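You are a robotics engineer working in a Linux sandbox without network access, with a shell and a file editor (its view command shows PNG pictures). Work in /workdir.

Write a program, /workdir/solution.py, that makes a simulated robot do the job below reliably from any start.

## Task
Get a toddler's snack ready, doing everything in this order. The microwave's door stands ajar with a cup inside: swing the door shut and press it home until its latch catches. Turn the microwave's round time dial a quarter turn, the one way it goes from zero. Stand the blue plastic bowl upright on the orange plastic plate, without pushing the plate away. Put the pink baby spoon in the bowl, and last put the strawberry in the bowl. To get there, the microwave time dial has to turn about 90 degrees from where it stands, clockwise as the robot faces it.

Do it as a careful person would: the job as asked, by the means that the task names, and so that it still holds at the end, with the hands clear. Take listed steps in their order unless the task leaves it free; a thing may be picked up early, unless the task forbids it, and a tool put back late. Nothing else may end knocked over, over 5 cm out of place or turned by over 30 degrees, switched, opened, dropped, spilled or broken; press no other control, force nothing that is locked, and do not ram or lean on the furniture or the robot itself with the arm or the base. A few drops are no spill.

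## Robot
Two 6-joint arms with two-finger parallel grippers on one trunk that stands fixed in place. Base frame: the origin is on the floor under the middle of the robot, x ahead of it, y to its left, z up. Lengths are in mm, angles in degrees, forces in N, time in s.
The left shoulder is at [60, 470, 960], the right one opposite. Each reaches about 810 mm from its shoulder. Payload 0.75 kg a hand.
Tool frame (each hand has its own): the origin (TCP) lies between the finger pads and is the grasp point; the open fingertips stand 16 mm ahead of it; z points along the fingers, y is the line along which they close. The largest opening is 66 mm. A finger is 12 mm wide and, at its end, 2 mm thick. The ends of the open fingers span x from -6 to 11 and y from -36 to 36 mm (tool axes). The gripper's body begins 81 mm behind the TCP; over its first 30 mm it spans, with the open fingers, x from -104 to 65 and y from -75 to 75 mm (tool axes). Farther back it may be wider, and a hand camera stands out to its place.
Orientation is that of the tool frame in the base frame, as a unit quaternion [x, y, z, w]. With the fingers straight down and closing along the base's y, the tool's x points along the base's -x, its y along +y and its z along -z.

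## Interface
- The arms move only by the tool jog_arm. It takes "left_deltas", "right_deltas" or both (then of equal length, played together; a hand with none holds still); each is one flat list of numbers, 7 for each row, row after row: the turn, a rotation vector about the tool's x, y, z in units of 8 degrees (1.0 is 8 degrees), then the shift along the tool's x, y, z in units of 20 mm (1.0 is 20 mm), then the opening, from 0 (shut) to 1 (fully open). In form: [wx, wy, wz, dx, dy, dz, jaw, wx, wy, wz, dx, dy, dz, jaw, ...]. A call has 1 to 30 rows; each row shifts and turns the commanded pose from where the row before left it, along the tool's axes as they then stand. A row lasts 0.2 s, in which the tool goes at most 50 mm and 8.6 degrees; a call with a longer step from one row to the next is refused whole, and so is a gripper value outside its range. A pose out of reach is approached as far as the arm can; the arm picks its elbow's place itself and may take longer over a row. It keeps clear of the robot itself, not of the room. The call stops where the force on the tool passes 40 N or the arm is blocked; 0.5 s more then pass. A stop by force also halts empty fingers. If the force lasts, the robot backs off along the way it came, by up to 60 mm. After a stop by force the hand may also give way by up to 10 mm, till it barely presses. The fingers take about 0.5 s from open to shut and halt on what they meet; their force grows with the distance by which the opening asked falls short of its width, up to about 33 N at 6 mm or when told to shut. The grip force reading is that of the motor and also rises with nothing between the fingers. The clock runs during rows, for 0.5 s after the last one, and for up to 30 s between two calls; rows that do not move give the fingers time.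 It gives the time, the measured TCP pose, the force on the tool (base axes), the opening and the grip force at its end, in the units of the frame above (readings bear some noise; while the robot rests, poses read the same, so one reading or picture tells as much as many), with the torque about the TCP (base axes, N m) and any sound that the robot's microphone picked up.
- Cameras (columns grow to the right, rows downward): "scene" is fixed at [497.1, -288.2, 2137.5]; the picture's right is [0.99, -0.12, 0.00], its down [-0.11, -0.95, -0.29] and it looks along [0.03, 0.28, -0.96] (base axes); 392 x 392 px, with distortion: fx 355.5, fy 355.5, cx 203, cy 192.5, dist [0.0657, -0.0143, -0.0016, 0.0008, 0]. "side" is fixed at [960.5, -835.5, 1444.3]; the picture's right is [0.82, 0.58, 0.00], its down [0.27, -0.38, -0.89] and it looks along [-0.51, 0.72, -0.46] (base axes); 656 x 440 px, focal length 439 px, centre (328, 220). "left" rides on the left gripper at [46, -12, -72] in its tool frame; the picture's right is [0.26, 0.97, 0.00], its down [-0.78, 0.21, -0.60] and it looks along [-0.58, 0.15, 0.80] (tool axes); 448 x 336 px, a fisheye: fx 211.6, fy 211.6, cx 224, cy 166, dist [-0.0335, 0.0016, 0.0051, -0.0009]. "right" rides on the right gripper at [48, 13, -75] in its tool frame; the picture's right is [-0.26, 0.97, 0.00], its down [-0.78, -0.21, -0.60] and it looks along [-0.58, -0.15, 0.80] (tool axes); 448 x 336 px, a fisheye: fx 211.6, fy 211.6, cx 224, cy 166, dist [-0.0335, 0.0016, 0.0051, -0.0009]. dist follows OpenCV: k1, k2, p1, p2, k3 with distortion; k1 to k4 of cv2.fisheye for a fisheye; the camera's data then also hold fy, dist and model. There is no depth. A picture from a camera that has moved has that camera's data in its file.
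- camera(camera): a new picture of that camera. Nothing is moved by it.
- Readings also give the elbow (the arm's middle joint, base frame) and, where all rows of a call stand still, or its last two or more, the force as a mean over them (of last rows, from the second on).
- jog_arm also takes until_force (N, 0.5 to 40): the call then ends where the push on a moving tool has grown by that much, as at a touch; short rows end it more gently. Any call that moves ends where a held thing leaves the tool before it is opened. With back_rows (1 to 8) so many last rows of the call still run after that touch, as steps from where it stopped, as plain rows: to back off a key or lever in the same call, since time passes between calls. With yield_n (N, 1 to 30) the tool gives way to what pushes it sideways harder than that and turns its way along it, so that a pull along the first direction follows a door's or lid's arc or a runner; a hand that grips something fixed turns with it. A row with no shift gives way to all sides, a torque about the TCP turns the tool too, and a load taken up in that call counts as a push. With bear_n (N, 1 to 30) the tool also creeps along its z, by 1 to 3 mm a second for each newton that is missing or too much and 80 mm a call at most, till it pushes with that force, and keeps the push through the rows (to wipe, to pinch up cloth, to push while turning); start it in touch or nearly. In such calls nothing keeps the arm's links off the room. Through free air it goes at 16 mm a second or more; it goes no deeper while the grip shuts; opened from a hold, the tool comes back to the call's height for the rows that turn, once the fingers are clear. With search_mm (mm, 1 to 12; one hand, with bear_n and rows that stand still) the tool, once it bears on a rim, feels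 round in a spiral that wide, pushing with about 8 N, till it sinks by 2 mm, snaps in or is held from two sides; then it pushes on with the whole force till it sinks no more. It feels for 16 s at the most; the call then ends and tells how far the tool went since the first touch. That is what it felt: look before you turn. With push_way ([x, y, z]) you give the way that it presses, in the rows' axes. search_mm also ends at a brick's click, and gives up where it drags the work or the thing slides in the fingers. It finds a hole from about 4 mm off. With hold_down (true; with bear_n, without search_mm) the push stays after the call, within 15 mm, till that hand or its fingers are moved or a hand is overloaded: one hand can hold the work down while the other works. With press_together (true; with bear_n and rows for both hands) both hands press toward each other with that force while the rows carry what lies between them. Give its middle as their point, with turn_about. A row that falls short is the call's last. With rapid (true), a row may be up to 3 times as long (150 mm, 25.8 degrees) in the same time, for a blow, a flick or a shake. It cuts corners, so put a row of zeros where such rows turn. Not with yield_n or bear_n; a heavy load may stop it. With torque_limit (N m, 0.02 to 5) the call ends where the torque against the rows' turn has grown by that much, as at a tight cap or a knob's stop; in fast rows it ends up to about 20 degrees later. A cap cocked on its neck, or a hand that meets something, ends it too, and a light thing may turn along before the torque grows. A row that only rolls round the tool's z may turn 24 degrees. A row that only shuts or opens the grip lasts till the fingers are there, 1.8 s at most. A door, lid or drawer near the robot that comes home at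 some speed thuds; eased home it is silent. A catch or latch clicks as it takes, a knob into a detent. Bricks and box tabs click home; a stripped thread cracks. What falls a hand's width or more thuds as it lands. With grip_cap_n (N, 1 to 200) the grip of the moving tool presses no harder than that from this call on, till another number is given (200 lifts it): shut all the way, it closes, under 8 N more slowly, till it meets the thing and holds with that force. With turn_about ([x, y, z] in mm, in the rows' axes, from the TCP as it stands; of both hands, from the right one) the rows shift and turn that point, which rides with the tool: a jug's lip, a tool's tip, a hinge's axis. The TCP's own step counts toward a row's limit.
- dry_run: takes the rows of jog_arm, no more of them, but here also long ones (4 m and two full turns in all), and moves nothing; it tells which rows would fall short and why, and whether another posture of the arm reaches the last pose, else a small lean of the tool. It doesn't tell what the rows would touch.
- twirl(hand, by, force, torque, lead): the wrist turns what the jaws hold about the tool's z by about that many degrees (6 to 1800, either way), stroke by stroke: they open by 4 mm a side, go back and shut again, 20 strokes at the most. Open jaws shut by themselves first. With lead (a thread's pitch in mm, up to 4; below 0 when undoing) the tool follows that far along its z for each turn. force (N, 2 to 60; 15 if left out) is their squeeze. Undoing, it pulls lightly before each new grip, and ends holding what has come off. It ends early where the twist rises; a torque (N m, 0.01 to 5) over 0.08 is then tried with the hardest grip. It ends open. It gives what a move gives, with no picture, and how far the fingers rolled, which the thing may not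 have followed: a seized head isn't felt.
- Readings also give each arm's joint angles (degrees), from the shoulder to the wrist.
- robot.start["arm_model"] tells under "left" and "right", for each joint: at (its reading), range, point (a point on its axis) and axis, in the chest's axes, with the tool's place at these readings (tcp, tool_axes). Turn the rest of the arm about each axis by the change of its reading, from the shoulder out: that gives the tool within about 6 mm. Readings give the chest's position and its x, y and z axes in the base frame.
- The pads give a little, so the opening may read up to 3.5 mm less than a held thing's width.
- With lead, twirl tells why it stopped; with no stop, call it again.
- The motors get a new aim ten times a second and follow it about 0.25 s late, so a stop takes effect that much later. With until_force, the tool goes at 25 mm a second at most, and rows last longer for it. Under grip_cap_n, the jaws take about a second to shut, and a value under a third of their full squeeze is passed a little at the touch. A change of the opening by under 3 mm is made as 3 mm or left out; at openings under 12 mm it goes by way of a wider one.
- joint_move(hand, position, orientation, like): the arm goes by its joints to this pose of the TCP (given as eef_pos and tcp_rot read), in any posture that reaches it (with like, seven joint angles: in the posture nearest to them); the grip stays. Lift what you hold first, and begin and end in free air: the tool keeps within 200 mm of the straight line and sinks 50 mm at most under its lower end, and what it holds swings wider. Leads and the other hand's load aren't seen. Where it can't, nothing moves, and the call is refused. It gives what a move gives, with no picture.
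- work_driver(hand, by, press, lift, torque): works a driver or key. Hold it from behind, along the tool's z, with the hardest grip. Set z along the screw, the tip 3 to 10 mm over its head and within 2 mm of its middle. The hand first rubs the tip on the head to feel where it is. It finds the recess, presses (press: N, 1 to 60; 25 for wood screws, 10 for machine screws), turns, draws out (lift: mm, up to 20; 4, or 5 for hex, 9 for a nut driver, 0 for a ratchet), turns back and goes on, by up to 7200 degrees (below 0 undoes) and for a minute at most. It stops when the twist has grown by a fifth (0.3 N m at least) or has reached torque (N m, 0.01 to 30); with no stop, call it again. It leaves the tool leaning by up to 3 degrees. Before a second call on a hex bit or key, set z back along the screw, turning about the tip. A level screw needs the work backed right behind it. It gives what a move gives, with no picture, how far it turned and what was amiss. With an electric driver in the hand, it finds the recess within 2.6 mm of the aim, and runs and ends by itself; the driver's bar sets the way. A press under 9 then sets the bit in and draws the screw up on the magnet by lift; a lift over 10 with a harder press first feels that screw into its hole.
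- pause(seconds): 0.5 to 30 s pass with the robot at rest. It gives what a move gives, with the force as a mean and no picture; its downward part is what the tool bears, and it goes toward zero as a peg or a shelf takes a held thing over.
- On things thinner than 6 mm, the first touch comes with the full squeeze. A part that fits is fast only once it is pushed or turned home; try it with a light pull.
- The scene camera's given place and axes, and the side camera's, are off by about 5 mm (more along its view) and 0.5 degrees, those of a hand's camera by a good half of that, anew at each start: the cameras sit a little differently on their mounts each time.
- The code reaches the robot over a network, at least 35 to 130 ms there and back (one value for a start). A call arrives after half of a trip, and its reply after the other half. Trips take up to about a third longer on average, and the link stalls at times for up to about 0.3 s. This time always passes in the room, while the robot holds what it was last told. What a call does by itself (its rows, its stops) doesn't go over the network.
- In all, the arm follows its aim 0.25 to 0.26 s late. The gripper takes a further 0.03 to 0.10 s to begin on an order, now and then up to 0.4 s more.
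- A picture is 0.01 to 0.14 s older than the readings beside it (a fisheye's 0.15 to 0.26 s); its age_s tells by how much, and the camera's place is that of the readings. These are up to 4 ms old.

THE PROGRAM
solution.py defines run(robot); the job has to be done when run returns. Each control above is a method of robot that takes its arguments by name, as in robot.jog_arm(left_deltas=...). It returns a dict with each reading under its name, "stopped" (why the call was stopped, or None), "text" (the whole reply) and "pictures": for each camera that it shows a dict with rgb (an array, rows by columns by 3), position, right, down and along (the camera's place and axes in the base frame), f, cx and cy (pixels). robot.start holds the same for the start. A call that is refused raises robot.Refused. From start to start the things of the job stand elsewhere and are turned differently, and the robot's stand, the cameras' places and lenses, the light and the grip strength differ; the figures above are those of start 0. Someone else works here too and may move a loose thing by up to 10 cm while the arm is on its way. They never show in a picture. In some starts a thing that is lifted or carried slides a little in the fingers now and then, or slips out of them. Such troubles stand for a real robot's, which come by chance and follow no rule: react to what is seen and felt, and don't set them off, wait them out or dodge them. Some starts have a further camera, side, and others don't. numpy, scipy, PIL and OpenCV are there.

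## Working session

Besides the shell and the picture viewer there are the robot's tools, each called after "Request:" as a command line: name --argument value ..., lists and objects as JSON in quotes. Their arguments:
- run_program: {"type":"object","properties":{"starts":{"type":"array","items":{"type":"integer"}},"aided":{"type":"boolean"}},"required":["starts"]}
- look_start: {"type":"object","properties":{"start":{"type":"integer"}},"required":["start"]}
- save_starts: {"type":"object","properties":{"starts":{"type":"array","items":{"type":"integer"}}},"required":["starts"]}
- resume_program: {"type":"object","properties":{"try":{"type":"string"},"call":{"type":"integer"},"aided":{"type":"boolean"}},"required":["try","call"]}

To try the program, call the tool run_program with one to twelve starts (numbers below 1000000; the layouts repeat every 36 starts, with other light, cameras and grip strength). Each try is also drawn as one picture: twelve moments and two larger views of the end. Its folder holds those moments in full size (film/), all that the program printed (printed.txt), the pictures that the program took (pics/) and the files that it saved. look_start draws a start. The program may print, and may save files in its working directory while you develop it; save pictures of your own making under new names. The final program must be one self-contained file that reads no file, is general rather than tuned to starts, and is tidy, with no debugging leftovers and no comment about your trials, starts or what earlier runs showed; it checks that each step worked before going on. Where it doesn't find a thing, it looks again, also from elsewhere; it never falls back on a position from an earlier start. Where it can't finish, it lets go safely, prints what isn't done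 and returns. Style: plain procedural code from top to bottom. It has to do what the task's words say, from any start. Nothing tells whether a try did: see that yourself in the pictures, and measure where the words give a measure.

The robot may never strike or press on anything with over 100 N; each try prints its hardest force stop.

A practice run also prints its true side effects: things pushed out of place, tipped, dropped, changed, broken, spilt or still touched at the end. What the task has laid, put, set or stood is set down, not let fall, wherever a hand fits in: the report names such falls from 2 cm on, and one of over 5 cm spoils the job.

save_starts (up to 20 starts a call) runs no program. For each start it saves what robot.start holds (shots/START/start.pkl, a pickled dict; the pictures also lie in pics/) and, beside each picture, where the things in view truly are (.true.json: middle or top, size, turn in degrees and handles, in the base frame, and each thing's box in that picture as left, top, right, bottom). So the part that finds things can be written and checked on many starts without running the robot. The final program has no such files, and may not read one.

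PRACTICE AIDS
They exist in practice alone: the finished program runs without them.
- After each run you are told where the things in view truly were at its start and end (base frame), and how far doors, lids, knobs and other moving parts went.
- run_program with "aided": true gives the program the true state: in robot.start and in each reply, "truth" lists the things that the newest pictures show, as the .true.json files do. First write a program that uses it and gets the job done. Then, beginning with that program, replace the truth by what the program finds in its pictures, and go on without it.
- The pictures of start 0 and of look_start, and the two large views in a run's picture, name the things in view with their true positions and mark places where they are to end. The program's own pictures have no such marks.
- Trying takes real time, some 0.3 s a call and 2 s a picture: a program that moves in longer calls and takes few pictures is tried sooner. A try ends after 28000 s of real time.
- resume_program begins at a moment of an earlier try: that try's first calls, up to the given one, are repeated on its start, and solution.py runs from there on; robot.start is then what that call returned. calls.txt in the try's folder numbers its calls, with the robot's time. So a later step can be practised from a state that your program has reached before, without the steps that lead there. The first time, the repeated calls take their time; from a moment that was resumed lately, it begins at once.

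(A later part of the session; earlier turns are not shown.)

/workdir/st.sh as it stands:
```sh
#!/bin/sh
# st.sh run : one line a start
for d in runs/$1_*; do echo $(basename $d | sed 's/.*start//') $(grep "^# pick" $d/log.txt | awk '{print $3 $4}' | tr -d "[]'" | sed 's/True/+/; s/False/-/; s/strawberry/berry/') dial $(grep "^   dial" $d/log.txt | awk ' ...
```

Request:
run_program --starts '[188417,105,13579,119092,85,93,144049,166233,73,7601,196736,37]' --aided true

```text
start 188417: the program ran to its end; ended at 447 s after 338 calls; force stops 0; side effects: none; picture: runs/020_start188417/film.png
truly, at the start (base frame, mm): microwave door middle [667.0, 506.0, 1067.0], turned to 30.0 degrees (shut 0.0, open 88.0); microwave time dial middle [748.0, 250.0, 1033.0], turned to 0.0 degrees (shut 0.0, open 240.0); plastic bowl middle [653.0, -112.0, 938.0], turned -2.0 degrees; plastic plate middle [607.0, 80.0, 926.0], turned -65.0 degrees; baby spoon middle [715.0, -348.0, 919.0], turned -178.0 degrees; plastic bowl top [653.0, -112.0, 920.0], turned -2.0 degrees; strawberry middle [590.0, 230.0, 931.0], turned -90.0 degrees; corner cupboard middle door middle [547.0, 929.0, 1112.0], turned to 0.0 degrees (shut 0.0, open 100.0)
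truly, at the end (base frame, mm): microwave door middle [767.0, 484.0, 1067.0], turned to 0.0 degrees (shut 0.0, open 88.0); microwave time dial middle [748.0, 250.0, 1033.0], turned to 88.9 degrees (shut 0.0, open 240.0); plastic bowl middle [616.0, 82.0, 944.0], turned -14.0 degrees; plastic plate middle [607.0, 80.0, 926.0], turned -66.0 degrees; baby spoon middle [587.0, 95.0, 958.0], turned -107.0 degrees; plastic bowl top [616.0, 82.0, 926.0], turned -14.0 degrees; strawberry middle [618.0, 53.0, 943.0], turned -165.0 degrees
truly, parts that move: microwave door turns from 0 (shut) to 88 (open) degrees: 30 at the start, 0 to 30 on the way, 0 at the end; microwave time dial turns from 0 (shut) to 240 (open) degrees: 0 at the start, 0 to 88.9 on the way, 88.9 at the end; corner cupboard middle door turns from 0 (shut) to 100 (open) degrees: 0 at the start, 0 to 0 on the way, 0 at the end; microwave 3 minute key slides from 0 (shut) to 2 (open) mm: -0 at the start, -0 to -0 on the way, -0 at the end; microwave 6 minute key slides from 0 (shut) to 2 (open) mm: -0 at the start, -0 to -0 on the way, -0 at the end; microwave 5 minute key slides from 0 (shut) to 2 (open) mm: -0 at the start, -0 to -0 on the way, -0 at the end; microwave 1 minute key slides from 0 (shut) to 2 (open) mm: -0 at the start, -0 to -0 on the way, -0 at the end; microwave 4 minute key slides from 0 (shut) to 2 (open) mm: -0 at the start, -0 to -0 on the way, -0 at the end
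The snack is ready.

start 105: the program ran to its end; ended at 401 s after 288 calls; force stops 0; side effects: none; picture: runs/020_start105/film.png
truly, at the start (base frame, mm): microwave door middle [617.0, 556.0, 1067.0], turned to 30.0 degrees (shut 0.0, open 88.0); microwave time dial middle [698.0, 300.0, 1033.0], turned to 0.0 degrees (shut 0.0, open 240.0); plastic bowl middle [535.0, -142.0, 938.0], turned -110.0 degrees; plastic plate middle [557.0, 101.0, 926.0], turned 16.0 degrees; baby spoon middle [564.0, -354.0, 919.0], turned 32.0 degrees; plastic bowl top [535.0, -142.0, 920.0], turned -110.0 degrees; strawberry middle [540.0, 280.0, 931.0], turned -90.0 degrees; corner cupboard middle door middle [497.0, 979.0, 1112.0], turned to 0.0 degrees (shut 0.0, open 100.0)
truly, at the end (base frame, mm): microwave door middle [717.0, 534.0, 1067.0], turned to 0.0 degrees (shut 0.0, open 88.0); microwave time dial middle [698.0, 300.0, 1033.0], turned to 89.4 degrees (shut 0.0, open 240.0); plastic bowl middle [568.0, 114.0, 944.0], turned -80.0 degrees; plastic plate middle [557.0, 105.0, 926.0], turned 17.0 degrees; baby spoon middle [538.0, 128.0, 959.0], turned -127.0 degrees; plastic bowl top [568.0, 114.0, 926.0], turned -80.0 degrees; strawberry middle [586.0, 124.0, 943.0], turned -89.0 degrees; microwave 1 minute key middle [707.0, 330.0, 1120.0], slid to -0.0 (shut 0.0, open 2.0)
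truly, parts that move: microwave door turns from 0 (shut) to 88 (open) degrees: 30 at the start, 0 to 30 on the way, 0 at the end; microwave time dial turns from 0 (shut) to 240 (open) degrees: 0 at the start, 0 to 89.4 on the way, 89.4 at the end; corner cupboard middle door turns from 0 (shut) to 100 (open) degrees: 0 at the start, 0 to 0 on the way, 0 at the end; microwave 3 minute key slides from 0 (shut) to 2 (open) mm: -0 at the start, -0 to -0 on the way, -0 at the end; microwave 6 minute key slides from 0 (shut) to 2 (open) mm: -0 at the start, -0 to -0 on the way, -0 at the end; microwave 2 minute key slides from 0 (shut) to 2 (open) mm: -0 at the start, -0 to -0 on the way, -0 at the end; microwave 5 minute key slides from 0 (shut) to 2 (open) mm: -0 at the start, -0 to -0 on the way, -0 at the end; microwave 1 minute key slides from 0 (shut) to 2 (open) mm: -0 at the start, -0 to -0 on the way, -0 at the end
The snack is ready.

start 13579: the program ran to its end; ended at 271 s after 189 calls; force stops 0; side effects: none; picture: runs/020_start13579/film.png
truly, at the start (base frame, mm): microwave door middle [618.0, 406.0, 1067.0], turned to 30.0 degrees (shut 0.0, open 88.0); microwave time dial middle [698.0, 149.0, 1033.0], turned to 0.0 degrees (shut 0.0, open 240.0); plastic bowl middle [504.0, -231.0, 938.0], turned 2.0 degrees; plastic plate middle [571.0, -32.0, 926.0], turned 57.0 degrees; baby spoon middle [680.0, -397.0, 919.0], turned 75.0 degrees; plastic bowl top [504.0, -231.0, 920.0], turned 2.0 degrees; strawberry middle [540.0, 130.0, 931.0], turned -90.0 degrees; corner cupboard middle door middle [497.0, 829.0, 1112.0], turned to 0.0 degrees (shut 0.0, open 100.0)
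truly, at the end (base frame, mm): microwave door middle [717.0, 384.0, 1067.0], turned to 0.0 degrees (shut 0.0, open 88.0); microwave time dial middle [698.0, 149.0, 1033.0], turned to 89.9 degrees (shut 0.0, open 240.0); plastic bowl middle [563.0, -30.0, 944.0], turned 8.0 degrees; plastic plate middle [571.0, -32.0, 926.0], turned 57.0 degrees; baby spoon middle [587.0, -12.0, 957.0], turned 127.0 degrees; plastic bowl top [563.0, -30.0, 926.0], turned 8.0 degrees; strawberry middle [556.0, -11.0, 942.0], turned -103.0 degrees; corner cupboard middle door middle [497.0, 829.0, 1112.0], turned to 0.0 degrees (shut 0.0, open 100.0)
truly, parts that move: microwave door turns from 0 (shut) to 88 (open) degrees: 30 at the start, 0 to 30 on the way, 0 at the end; microwave time dial turns from 0 (shut) to 240 (open) degrees: 0 at the start, 0 to 89.9 on the way, 89.9 at the end; corner cupboard middle door turns from 0 (shut) to 100 (open) degrees: 0 at the start, 0 to 0 on the way, 0 at the end; microwave 2 minute key slides from 0 (shut) to 2 (open) mm: -0 at the start, -0 to -0 on the way, -0 at the end; microwave 3 minute key slides from 0 (shut) to 2 (open) mm: -0 at the start, -0 to -0 on the way, -0 at the end; microwave 6 minute key slides from 0 (shut) to 2 (open) mm: -0 at the start, -0 to -0 on the way, -0 at the end; microwave start key slides from 0 (shut) to 2 (open) mm: -0 at the start, -0 to -0 on the way, -0 at the end; microwave 1 minute key slides from 0 (shut) to 2 (open) mm: -0 at the start, -0 to -0 on the way, -0 at the end
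The snack is ready.

start 119092: the program ran to its end; ended at 368 s after 256 calls; force stops 6, the hardest at 40 N; side effects: none; picture: runs/020_start119092/film.png
truly, at the start (base frame, mm): microwave door middle [667.0, 506.0, 1067.0], turned to 30.0 degrees (shut 0.0, open 88.0); microwave time dial middle [748.0, 250.0, 1033.0], turned to 0.0 degrees (shut 0.0, open 240.0); plastic bowl middle [555.0, -230.0, 938.0], turned -86.0 degrees; plastic plate middle [607.0, 72.0, 926.0], turned 151.0 degrees; baby spoon middle [532.0, -384.0, 919.0], turned -14.0 degrees; plastic bowl top [555.0, -230.0, 920.0], turned -86.0 degrees; strawberry middle [590.0, 230.0, 931.0], turned -90.0 degrees; corner cupboard middle door middle [547.0, 929.0, 1112.0], turned to 0.0 degrees (shut 0.0, open 100.0)
truly, at the end (base frame, mm): microwave door middle [767.0, 484.0, 1067.0], turned to 0.0 degrees (shut 0.0, open 88.0); microwave time dial middle [748.0, 250.0, 1033.0], turned to 90.7 degrees (shut 0.0, open 240.0); plastic bowl middle [598.0, 67.0, 944.0], turned -105.0 degrees; plastic plate middle [607.0, 72.0, 926.0], turned 151.0 degrees; baby spoon middle [577.0, 41.0, 958.0], turned -50.0 degrees; plastic bowl top [598.0, 67.0, 926.0], turned -105.0 degrees; strawberry middle [585.0, 78.0, 942.0], turned -97.0 degrees
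truly, parts that move: microwave door turns from 0 (shut) to 88 (open) degrees: 30 at the start, 0 to 30 on the way, 0 at the end; microwave time dial turns from 0 (shut) to 240 (open) degrees: 0 at the start, 0 to 90.7 on the way, 90.7 at the end; corner cupboard middle door turns from 0 (shut) to 100 (open) degrees: 0 at the start, 0 to 0 on the way, 0 at the end; microwave 3 minute key slides from 0 (shut) to 2 (open) mm: -0 at the start, -0 to -0 on the way, -0 at the end; microwave 6 minute key slides from 0 (shut) to 2 (open) mm: -0 at the start, -0 to -0 on the way, -0 at the end; microwave 2 minute key slides from 0 (shut) to 2 (open) mm: -0 at the start, -0 to -0 on the way, -0 at the end; microwave 5 minute key slides from 0 (shut) to 2 (open) mm: -0 at the start, -0 to -0 on the way, -0 at the end; microwave 1 minute key slides from 0 (shut) to 2 (open) mm: -0 at the start, -0 to -0 on the way, -0 at the end
The snack is ready.

start 85: the program ran to its end; ended at 269 s after 202 calls; force stops 2, the hardest at 40 N; side effects: none; picture: runs/020_start85/film.png
truly, at the start (base frame, mm): microwave door middle [667.0, 506.0, 1067.0], turned to 30.0 degrees (shut 0.0, open 88.0); microwave time dial middle [748.0, 250.0, 1033.0], turned to 0.0 degrees (shut 0.0, open 240.0); plastic bowl middle [728.0, -158.0, 938.0], turned 123.0 degrees; plastic plate middle [590.0, 50.0, 926.0], turned -80.0 degrees; baby spoon middle [583.0, -333.0, 919.0], turned -105.0 degrees; plastic bowl top [728.0, -158.0, 920.0], turned 123.0 degrees; strawberry middle [590.0, 230.0, 931.0], turned -90.0 degrees; corner cupboard middle door middle [547.0, 929.0, 1112.0], turned to 0.0 degrees (shut 0.0, open 100.0)
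truly, at the end (base frame, mm): microwave door middle [767.0, 484.0, 1067.0], turned to 0.0 degrees (shut 0.0, open 88.0); microwave time dial middle [748.0, 250.0, 1033.0], turned to 88.8 degrees (shut 0.0, open 240.0); plastic bowl middle [584.0, 34.0, 944.0], turned 135.0 degrees; plastic plate middle [591.0, 46.0, 926.0], turned -81.0 degrees; baby spoon middle [564.0, 12.0, 958.0], turned -49.0 degrees; plastic bowl top [584.0, 34.0, 926.0], turned 135.0 degrees; strawberry middle [569.0, 41.0, 944.0], turned -95.0 degrees
truly, parts that move: microwave door turns from 0 (shut) to 88 (open) degrees: 30 at the start, 0 to 30 on the way, 0 at the end; microwave time dial turns from 0 (shut) to 240 (open) degrees: 0 at the start, 0 to 88.8 on the way, 88.8 at the end; corner cupboard middle door turns from 0 (shut) to 100 (open) degrees: 0 at the start, 0 to 0 on the way, 0 at the end; microwave 3 minute key slides from 0 (shut) to 2 (open) mm: -0 at the start, -0 to -0 on the way, -0 at the end; microwave 6 minute key slides from 0 (shut) to 2 (open) mm: -0 at the start, -0 to -0 on the way, -0 at the end; microwave 5 minute key slides from 0 (shut) to 2 (open) mm: -0 at the start, -0 to -0 on the way, -0 at the end; microwave 1 minute key slides from 0 (shut) to 2 (open) mm: -0 at the start, -0 to -0 on the way, -0 at the end; microwave 4 minute key slides from 0 (shut) to 2 (open) mm: -0 at the start, -0 to -0 on the way, -0 at the end
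The snack is ready.

start 93: the program ran to its end; ended at 318 s after 237 calls; force stops 0; side effects: none; picture: runs/020_start93/film.png
truly, at the start (base frame, mm): microwave door middle [617.0, 556.0, 1067.0], turned to 30.0 degrees (shut 0.0, open 88.0); microwave time dial middle [698.0, 300.0, 1033.0], turned to 0.0 degrees (shut 0.0, open 240.0); plastic bowl middle [570.0, -100.0, 938.0], turned -90.0 degrees; plastic plate middle [545.0, 97.0, 926.0], turned -106.0 degrees; baby spoon middle [537.0, -364.0, 919.0], turned -101.0 degrees; plastic bowl top [570.0, -100.0, 920.0], turned -90.0 degrees; strawberry middle [540.0, 280.0, 931.0], turned -90.0 degrees; corner cupboard middle door middle [497.0, 979.0, 1112.0], turned to 0.0 degrees (shut 0.0, open 100.0)
truly, at the end (base frame, mm): microwave door middle [717.0, 534.0, 1067.0], turned to 0.0 degrees (shut 0.0, open 88.0); microwave time dial middle [698.0, 300.0, 1033.0], turned to 89.5 degrees (shut 0.0, open 240.0); plastic bowl middle [549.0, 103.0, 944.0], turned -75.0 degrees; plastic plate middle [546.0, 97.0, 926.0], turned -106.0 degrees; baby spoon middle [522.0, 78.0, 961.0], turned -48.0 degrees; plastic bowl top [549.0, 103.0, 926.0], turned -75.0 degrees; strawberry middle [566.0, 121.0, 944.0], turned -85.0 degrees
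truly, parts that move: microwave door turns from 0 (shut) to 88 (open) degrees: 30 at the start, 0 to 30 on the way, 0 at the end; microwave time dial turns from 0 (shut) to 240 (open) degrees: 0 at the start, 0 to 89.5 on the way, 89.5 at the end; corner cupboard middle door turns from 0 (shut) to 100 (open) degrees: 0 at the start, 0 to 0 on the way, 0 at the end; microwave 3 minute key slides from 0 (shut) to 2 (open) mm: -0 at the start, -0 to -0 on the way, -0 at the end; microwave 6 minute key slides from 0 (shut) to 2 (open) mm: -0 at the start, -0 to -0 on the way, -0 at the end; microwave 2 minute key slides from 0 (shut) to 2 (open) mm: -0 at the start, -0 to -0 on the way, -0 at the end; microwave 5 minute key slides from 0 (shut) to 2 (open) mm: -0 at the start, -0 to -0 on the way, -0 at the end; microwave 1 minute key slides from 0 (shut) to 2 (open) mm: -0 at the start, -0 to -0 on the way, -0 at the end
The snack is ready.

start 144049: the program ran to its end; ended at 260 s after 184 calls; force stops 0; side effects: none; picture: runs/020_start144049/film.png
truly, at the start (base frame, mm): microwave door middle [667.0, 506.0, 1067.0], turned to 30.0 degrees (shut 0.0, open 88.0); microwave time dial middle [748.0, 250.0, 1033.0], turned to 0.0 degrees (shut 0.0, open 240.0); plastic bowl middle [728.0, -158.0, 938.0], turned 123.0 degrees; plastic plate middle [590.0, 50.0, 926.0], turned -80.0 degrees; baby spoon middle [583.0, -333.0, 919.0], turned -105.0 degrees; plastic bowl top [728.0, -158.0, 920.0], turned 123.0 degrees; strawberry middle [590.0, 230.0, 931.0], turned -90.0 degrees; corner cupboard middle door middle [547.0, 929.0, 1112.0], turned to 0.0 degrees (shut 0.0, open 100.0)
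truly, at the end (base frame, mm): microwave door middle [767.0, 484.0, 1067.0], turned to 0.0 degrees (shut 0.0, open 88.0); microwave time dial middle [748.0, 250.0, 1033.0], turned to 89.3 degrees (shut 0.0, open 240.0); plastic bowl middle [582.0, 35.0, 944.0], turned 134.0 degrees; plastic plate middle [591.0, 47.0, 926.0], turned -83.0 degrees; baby spoon middle [563.0, 12.0, 958.0], turned -49.0 degrees; plastic bowl top [582.0, 35.0, 926.0], turned 134.0 degrees; strawberry middle [567.0, 53.0, 940.0], turned -157.0 degrees
truly, parts that move: microwave door turns from 0 (shut) to 88 (open) degrees: 30 at the start, 0 to 30 on the way, 0 at the end; microwave time dial turns from 0 (shut) to 240 (open) degrees: 0 at the start, 0 to 89.3 on the way, 89.3 at the end; corner cupboard middle door turns from 0 (shut) to 100 (open) degrees: 0 at the start, 0 to 0 on the way, 0 at the end; microwave 3 minute key slides from 0 (shut) to 2 (open) mm: -0 at the start, -0 to -0 on the way, -0 at the end; microwave 6 minute key slides from 0 (shut) to 2 (open) mm: -0 at the start, -0 to -0 on the way, -0 at the end; microwave 5 minute key slides from 0 (shut) to 2 (open) mm: -0 at the start, -0 to -0 on the way, -0 at the end; microwave 4 minute key slides from 0 (shut) to 2 (open) mm: -0 at the start, -0 to -0 on the way, -0 at the end; microwave start key slides from 0 (shut) to 2 (open) mm: -0 at the start, -0 to -0 on the way, -0 at the end
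The snack is ready.

start 166233: the program ran to its end; ended at 332 s after 237 calls; force stops 0; side effects: none; picture: runs/020_start166233/film.png
truly, at the start (base frame, mm): microwave door middle [617.0, 556.0, 1067.0], turned to 30.0 degrees (shut 0.0, open 88.0); microwave time dial middle [698.0, 300.0, 1033.0], turned to 0.0 degrees (shut 0.0, open 240.0); plastic bowl middle [570.0, -100.0, 938.0], turned -90.0 degrees; plastic plate middle [545.0, 97.0, 926.0], turned -106.0 degrees; baby spoon middle [537.0, -364.0, 919.0], turned -101.0 degrees; plastic bowl top [570.0, -100.0, 920.0], turned -90.0 degrees; strawberry middle [540.0, 280.0, 931.0], turned -90.0 degrees; corner cupboard middle door middle [497.0, 979.0, 1112.0], turned to 0.0 degrees (shut 0.0, open 100.0)
truly, at the end (base frame, mm): microwave door middle [717.0, 534.0, 1067.0], turned to 0.0 degrees (shut 0.0, open 88.0); microwave time dial middle [698.0, 300.0, 1033.0], turned to 90.1 degrees (shut 0.0, open 240.0); plastic bowl middle [546.0, 104.0, 944.0], turned -85.0 degrees; plastic plate middle [545.0, 97.0, 926.0], turned -106.0 degrees; baby spoon middle [523.0, 81.0, 959.0], turned -33.0 degrees; plastic bowl top [546.0, 104.0, 926.0], turned -85.0 degrees; strawberry middle [567.0, 119.0, 944.0], turned -78.0 degrees
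truly, parts that move: microwave door turns from 0 (shut) to 88 (open) degrees: 30 at the start, 0 to 30 on the way, 0 at the end; microwave time dial turns from 0 (shut) to 240 (open) degrees: 0 at the start, 0 to 90.1 on the way, 90.1 at the end; corner cupboard middle door turns from 0 (shut) to 100 (open) degrees: 0 at the start, 0 to 0 on the way, 0 at the end; microwave 3 minute key slides from 0 (shut) to 2 (open) mm: -0 at the start, -0 to -0 on the way, -0 at the end; microwave 6 minute key slides from 0 (shut) to 2 (open) mm: -0 at the start, -0 to -0 on the way, -0 at the end; microwave 2 minute key slides from 0 (shut) to 2 (open) mm: -0 at the start, -0 to -0 on the way, -0 at the end; microwave 5 minute key slides from 0 (shut) to 2 (open) mm: -0 at the start, -0 to -0 on the way, -0 at the end; microwave 1 minute key slides from 0 (shut) to 2 (open) mm: -0 at the start, -0 to -0 on the way, -0 at the end
The snack is ready.

start 73: the program ran to its end; ended at 265 s after 191 calls; force stops 0; side effects: none; picture: runs/020_start73/film.png
truly, at the start (base frame, mm): microwave door middle [668.0, 406.0, 1067.0], turned to 30.0 degrees (shut 0.0, open 88.0); microwave time dial middle [748.0, 149.0, 1033.0], turned to 0.0 degrees (shut 0.0, open 240.0); plastic bowl middle [711.0, -254.0, 938.0], turned 0.0 degrees; plastic plate middle [606.0, -62.0, 926.0], turned -2.0 degrees; baby spoon middle [590.0, -328.0, 919.0], turned 10.0 degrees; plastic bowl top [711.0, -254.0, 920.0], turned 0.0 degrees; strawberry middle [590.0, 130.0, 931.0], turned -90.0 degrees; corner cupboard middle door middle [547.0, 829.0, 1112.0], turned to 0.0 degrees (shut 0.0, open 100.0)
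truly, at the end (base frame, mm): microwave door middle [767.0, 384.0, 1067.0], turned to 0.0 degrees (shut 0.0, open 88.0); microwave time dial middle [748.0, 149.0, 1033.0], turned to 89.7 degrees (shut 0.0, open 240.0); plastic bowl middle [612.0, -55.0, 944.0], turned 21.0 degrees; plastic plate middle [608.0, -62.0, 926.0], turned -2.0 degrees; baby spoon middle [585.0, -67.0, 958.0], turned -71.0 degrees; plastic bowl top [612.0, -55.0, 926.0], turned 21.0 degrees; strawberry middle [604.0, -35.0, 944.0], turned -90.0 degrees
truly, parts that move: microwave door turns from 0 (shut) to 88 (open) degrees: 30 at the start, 0 to 30 on the way, 0 at the end; microwave time dial turns from 0 (shut) to 240 (open) degrees: 0 at the start, 0 to 89.7 on the way, 89.7 at the end; corner cupboard middle door turns from 0 (shut) to 100 (open) degrees: 0 at the start, 0 to 0 on the way, 0 at the end; microwave 2 minute key slides from 0 (shut) to 2 (open) mm: -0 at the start, -0 to -0 on the way, -0 at the end; microwave 3 minute key slides from 0 (shut) to 2 (open) mm: -0 at the start, -0 to -0 on the way, -0 at the end; microwave 1 minute key slides from 0 (shut) to 2 (open) mm: -0 at the start, -0 to -0 on the way, -0 at the end; microwave 5 minute key slides from 0 (shut) to 2 (open) mm: -0 at the start, -0 to -0 on the way, -0 at the end; microwave 6 minute key slides from 0 (shut) to 2 (open) mm: -0 at the start, -0 to -0 on the way, -0 at the end
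The snack is ready.

start 7601: the program ran to its end; ended at 275 s after 193 calls; force stops 0; side effects: none; picture: runs/020_start7601/film.png
truly, at the start (base frame, mm): microwave door middle [617.0, 456.0, 1067.0], turned to 30.0 degrees (shut 0.0, open 88.0); microwave time dial middle [698.0, 200.0, 1033.0], turned to 0.0 degrees (shut 0.0, open 240.0); plastic bowl middle [549.0, -226.0, 938.0], turned 12.0 degrees; plastic plate middle [568.0, 9.0, 926.0], turned 30.0 degrees; baby spoon middle [682.0, -369.0, 919.0], turned 28.0 degrees; plastic bowl top [549.0, -226.0, 920.0], turned 12.0 degrees; strawberry middle [540.0, 180.0, 931.0], turned -90.0 degrees; corner cupboard middle door middle [497.0, 879.0, 1112.0], turned to 0.0 degrees (shut 0.0, open 100.0)
truly, at the end (base frame, mm): microwave door middle [717.0, 434.0, 1067.0], turned to 0.0 degrees (shut 0.0, open 88.0); microwave time dial middle [698.0, 200.0, 1033.0], turned to 90.0 degrees (shut 0.0, open 240.0); plastic bowl middle [565.0, 9.0, 944.0], turned 63.0 degrees; plastic plate middle [568.0, 9.0, 926.0], turned 30.0 degrees; baby spoon middle [598.0, 18.0, 958.0], turned 117.0 degrees; plastic bowl top [565.0, 9.0, 926.0], turned 63.0 degrees; strawberry middle [544.0, 20.0, 944.0], turned -118.0 degrees
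truly, parts that move: microwave door turns from 0 (shut) to 88 (open) degrees: 30 at the start, 0 to 30 on the way, 0 at the end; microwave time dial turns from 0 (shut) to 240 (open) degrees: 0 at the start, 0 to 90 on the way, 90 at the end; corner cupboard middle door turns from 0 (shut) to 100 (open) degrees: 0 at the start, 0 to 0 on the way, 0 at the end; microwave 3 minute key slides from 0 (shut) to 2 (open) mm: -0 at the start, -0 to -0 on the way, -0 at the end; microwave 6 minute key slides from 0 (shut) to 2 (open) mm: -0 at the start, -0 to -0 on the way, -0 at the end; microwave 2 minute key slides from 0 (shut) to 2 (open) mm: -0 at the start, -0 to -0 on the way, -0 at the end; microwave 5 minute key slides from 0 (shut) to 2 (open) mm: -0 at the start, -0 to -0 on the way, -0 at the end; microwave 1 minute key slides from 0 (shut) to 2 (open) mm: -0 at the start, -0 to -0 on the way, -0 at the end
The snack is ready.

start 196736: the program ran to its end; ended at 336 s after 248 calls; force stops 0; side effects: none; picture: runs/020_start196736/film.png
truly, at the start (base frame, mm): microwave door middle [617.0, 556.0, 1067.0], turned to 30.0 degrees (shut 0.0, open 88.0); microwave time dial middle [698.0, 300.0, 1033.0], turned to 0.0 degrees (shut 0.0, open 240.0); plastic bowl middle [495.0, -78.0, 938.0], turned 92.0 degrees; plastic plate middle [563.0, 107.0, 926.0], turned -86.0 degrees; baby spoon middle [518.0, -249.0, 919.0], turned 116.0 degrees; plastic bowl top [495.0, -78.0, 920.0], turned 92.0 degrees; strawberry middle [540.0, 280.0, 931.0], turned -90.0 degrees; corner cupboard middle door middle [497.0, 979.0, 1112.0], turned to 0.0 degrees (shut 0.0, open 100.0)
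truly, at the end (base frame, mm): microwave door middle [717.0, 534.0, 1067.0], turned to 0.0 degrees (shut 0.0, open 88.0); microwave time dial middle [698.0, 300.0, 1033.0], turned to 89.3 degrees (shut 0.0, open 240.0); plastic bowl middle [566.0, 109.0, 944.0], turned 92.0 degrees; plastic plate middle [563.0, 107.0, 926.0], turned -86.0 degrees; baby spoon middle [539.0, 83.0, 961.0], turned -41.0 degrees; plastic bowl top [566.0, 109.0, 926.0], turned 92.0 degrees; strawberry middle [583.0, 119.0, 943.0], turned -87.0 degrees
truly, parts that move: microwave door turns from 0 (shut) to 88 (open) degrees: 30 at the start, 0 to 30 on the way, 0 at the end; microwave time dial turns from 0 (shut) to 240 (open) degrees: 0 at the start, 0 to 89.3 on the way, 89.3 at the end; corner cupboard middle door turns from 0 (shut) to 100 (open) degrees: 0 at the start, 0 to 0 on the way, 0 at the end; microwave 3 minute key slides from 0 (shut) to 2 (open) mm: -0 at the start, -0 to -0 on the way, -0 at the end; microwave 6 minute key slides from 0 (shut) to 2 (open) mm: -0 at the start, -0 to -0 on the way, -0 at the end; microwave 2 minute key slides from 0 (shut) to 2 (open) mm: -0 at the start, -0 to -0 on the way, -0 at the end; microwave 5 minute key slides from 0 (shut) to 2 (open) mm: -0 at the start, -0 to -0 on the way, -0 at the end; microwave 1 minute key slides from 0 (shut) to 2 (open) mm: -0 at the start, -0 to -0 on the way, -0 at the end
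solution.py:1184: RuntimeWarning: invalid value encountered in arccos
  def _ax(R): return f'tilt {np.degrees(np.arccos(-R[2, 2])):.0f} toward {heading(R[:, 2]):.0f}'
The snack is ready.

start 37: the program ran to its end; ended at 271 s after 203 calls; force stops 0; side effects: none; picture: runs/020_start37/film.png
truly, at the start (base frame, mm): microwave door middle [667.0, 406.0, 1067.0], turned to 30.0 degrees (shut 0.0, open 88.0); microwave time dial middle [748.0, 150.0, 1033.0], turned to 0.0 degrees (shut 0.0, open 240.0); plastic bowl middle [711.0, -254.0, 938.0], turned 0.0 degrees; plastic plate middle [606.0, -62.0, 926.0], turned -2.0 degrees; baby spoon middle [590.0, -328.0, 919.0], turned 10.0 degrees; plastic bowl top [711.0, -254.0, 920.0], turned 0.0 degrees; strawberry middle [590.0, 130.0, 931.0], turned -90.0 degrees; corner cupboard middle door middle [547.0, 829.0, 1112.0], turned to 0.0 degrees (shut 0.0, open 100.0)
truly, at the end (base frame, mm): microwave door middle [767.0, 384.0, 1067.0], turned to 0.0 degrees (shut 0.0, open 88.0); microwave time dial middle [748.0, 150.0, 1033.0], turned to 88.4 degrees (shut 0.0, open 240.0); plastic bowl middle [606.0, -61.0, 944.0], turned 27.0 degrees; plastic plate middle [606.0, -62.0, 926.0], turned -2.0 degrees; baby spoon middle [630.0, -43.0, 958.0], turned 134.0 degrees; plastic bowl top [606.0, -61.0, 926.0], turned 27.0 degrees; strawberry middle [591.0, -46.0, 942.0], turned -95.0 degrees
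truly, parts that move: microwave door turns from 0 (shut) to 88 (open) degrees: 30 at the start, 0 to 30 on the way, 0 at the end; microwave time dial turns from 0 (shut) to 240 (open) degrees: 0 at the start, 0 to 88.4 on the way, 88.4 at the end; corner cupboard middle door turns from 0 (shut) to 100 (open) degrees: 0 at the start, 0 to 0 on the way, 0 at the end; microwave 2 minute key slides from 0 (shut) to 2 (open) mm: -0 at the start, -0 to -0 on the way, -0 at the end; microwave 3 minute key slides from 0 (shut) to 2 (open) mm: -0 at the start, -0 to -0 on the way, -0 at the end; microwave 1 minute key slides from 0 (shut) to 2 (open) mm: -0 at the start, -0 to -0 on the way, -0 at the end; microwave 5 minute key slides from 0 (shut) to 2 (open) mm: -0 at the start, -0 to -0 on the way, -0 at the end; microwave 6 minute key slides from 0 (shut) to 2 (open) mm: -0 at the start, -0 to -0 on the way, -0 at the end
The snack is ready.
```

```bash
cd /workdir && ./st.sh 020 && python3 t33.py 020 2>&1 | tail -20 && python3 t31.py 020 2>&1 | tail -20
```

```text
105 bowl+ bowl+ spoon+ spoon+ berry+ dial 0 88 door -0.2 none stops off 14
119092 bowl+ bowl+ spoon+ berry+ dial 0 90 door 2.1 -0.4 none stops 13 24 26 27 29 30 off 13
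13579 bowl+ spoon+ berry+ dial 0 88 door -0.4 none stops off 7
144049 bowl+ spoon+ berry+ dial -1 89 door -0.5 none stops off 18
166233 bowl+ bowl+ spoon+ berry+ dial 0 89 door -0.4 none stops off 7
188417 bowl+ bowl+ spoon+ spoon+ spoon+ berry+ dial -1 86 door -0.5 none 228 275 stops off 7
196736 bowl+ spoon+ spoon+ berry+ dial 0 88 door -0.4 none stops off 2
37 bowl+ spoon+ berry+ dial -3 87 door -0.6 none stops off 2
73 bowl+ spoon+ berry+ dial -3 88 door -0.7 none stops off 8
7601 bowl+ spoon+ berry+ dial 0 89 door -0.5 none stops off 1
85 bowl+ spoon+ berry+ dial 0 88 door 2.3 -0.5 none stops 15 30 off 16
93 bowl+ bowl+ spoon+ berry+ dial 0 88 door -0.5 none stops off 6
goal 0 020:105 t25 d517 sunk -2 true tilt 7 plate 0 off 13
goal 0 020:13579 t46 d533 sunk -6 true tilt 4 plate 0 off 1
goal 0 020:166233 t20 d526 sunk -2 true tilt 1 plate 0 off 4
goal 0 020:188417 t42 d541 sunk 3 true tilt 9 plate 0 off 2
goal 0 020:196736 t45 d487 sunk -1 true tilt 2 plate 0 off 1
goal 0 020:37 t46 d539 sunk -8 true tilt 1 plate 0 off 4
goal 0 020:73 t46 d541 sunk -8 true tilt 6 plate 0 off 4
goal 0 020:93 t20 d529 sunk 2 true tilt 3 plate 0 off 5
goal 7 020:119092 t40 d538 sunk -1 true tilt 15 plate 0 off 10
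goal 7 020:144049 t45 d579 sunk 3 true tilt 7 plate 3 off 17
goal 7 020:7601 t48 d534 sunk -3 true tilt 7 plate 0 off 3
goal 7 020:85 t46 d574 sunk 3 true tilt 7 plate 4 off 18
relay 7 020:105 t26 d535 sunk 1 true tilt 9 plate 0 
relay 7 020:119092 t22 d549 sunk 0 true tilt 7 plate 0 
relay 7 020:93 t22 d531 sunk 0 true tilt 7 plate 0 
17 8
   1 fw 1 sd 1 020:7601 x8. t48/180 put t64/31 z41.7 slope 18
   1 fw -0 sd 1 020:188417 x-50. t48/0 put t29/-24 z41.7 slope 18
   1 fw -0 sd 1 020:166233 x-50. t48/0 put t41/49 z47. slope 6
   1 fw -0 sd 1 020:105 x-50. t48/0 put t26/-31 z38.8 slope 24
   0 fw -0 sd 0 020:73 x-20. t48/0 put t33/27 z44.4 slope 12
   0 fw -0 sd -0 020:196736 x-50. t48/0 put t41/46 z47. slope 6
   0 fw -0 sd -0 020:119092 x-50. t48/0 put t42/45 z47. slope 6
strawberry 12
   8 fw -8 sd -3 020:119092 x4.2 t45/0 put t45/-45 z22. slope 0
   5 fw 3 sd 3 020:188417 x4.7 t52/0 put t52/-45 z22. slope 0
   5 fw -5 sd -1 020:13579 x4.7 t52/0 put t52/-45 z25. slope 0
   5 fw -4 sd 3 020:73 x4.7 t52/0 put t64/-45 z28. slope 12
   4 fw 4 sd 2 020:37 x4.7 t52/0 put t64/-45 z28. slope 12
   4 fw -3 sd 2 020:85 x4.2 t45/0 put t45/-45 z22. slope 0
   3 fw -0 sd 3 020:166233 x3.4 t35/0 put t35/-15 z19. slope 0
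   2 fw 1 sd 2 020:93 x3.4 t35/0 put t35/-15 z19. slope 0
   2 fw 0 sd 2 020:196736 x3.4 t35/0 put t35/-15 z19. slope 0
   1 fw -1 sd 1 020:7601 x4.2 t45/0 put t45/-45 z22. slope 0
   1 fw -1 sd -0 020:105 x3.4 t35/0 put t35/-30 z19. slope 0
   0 fw -0 sd 0 020:144049 x4.2 t45/0 put t45/-45 z22. slope 0
```

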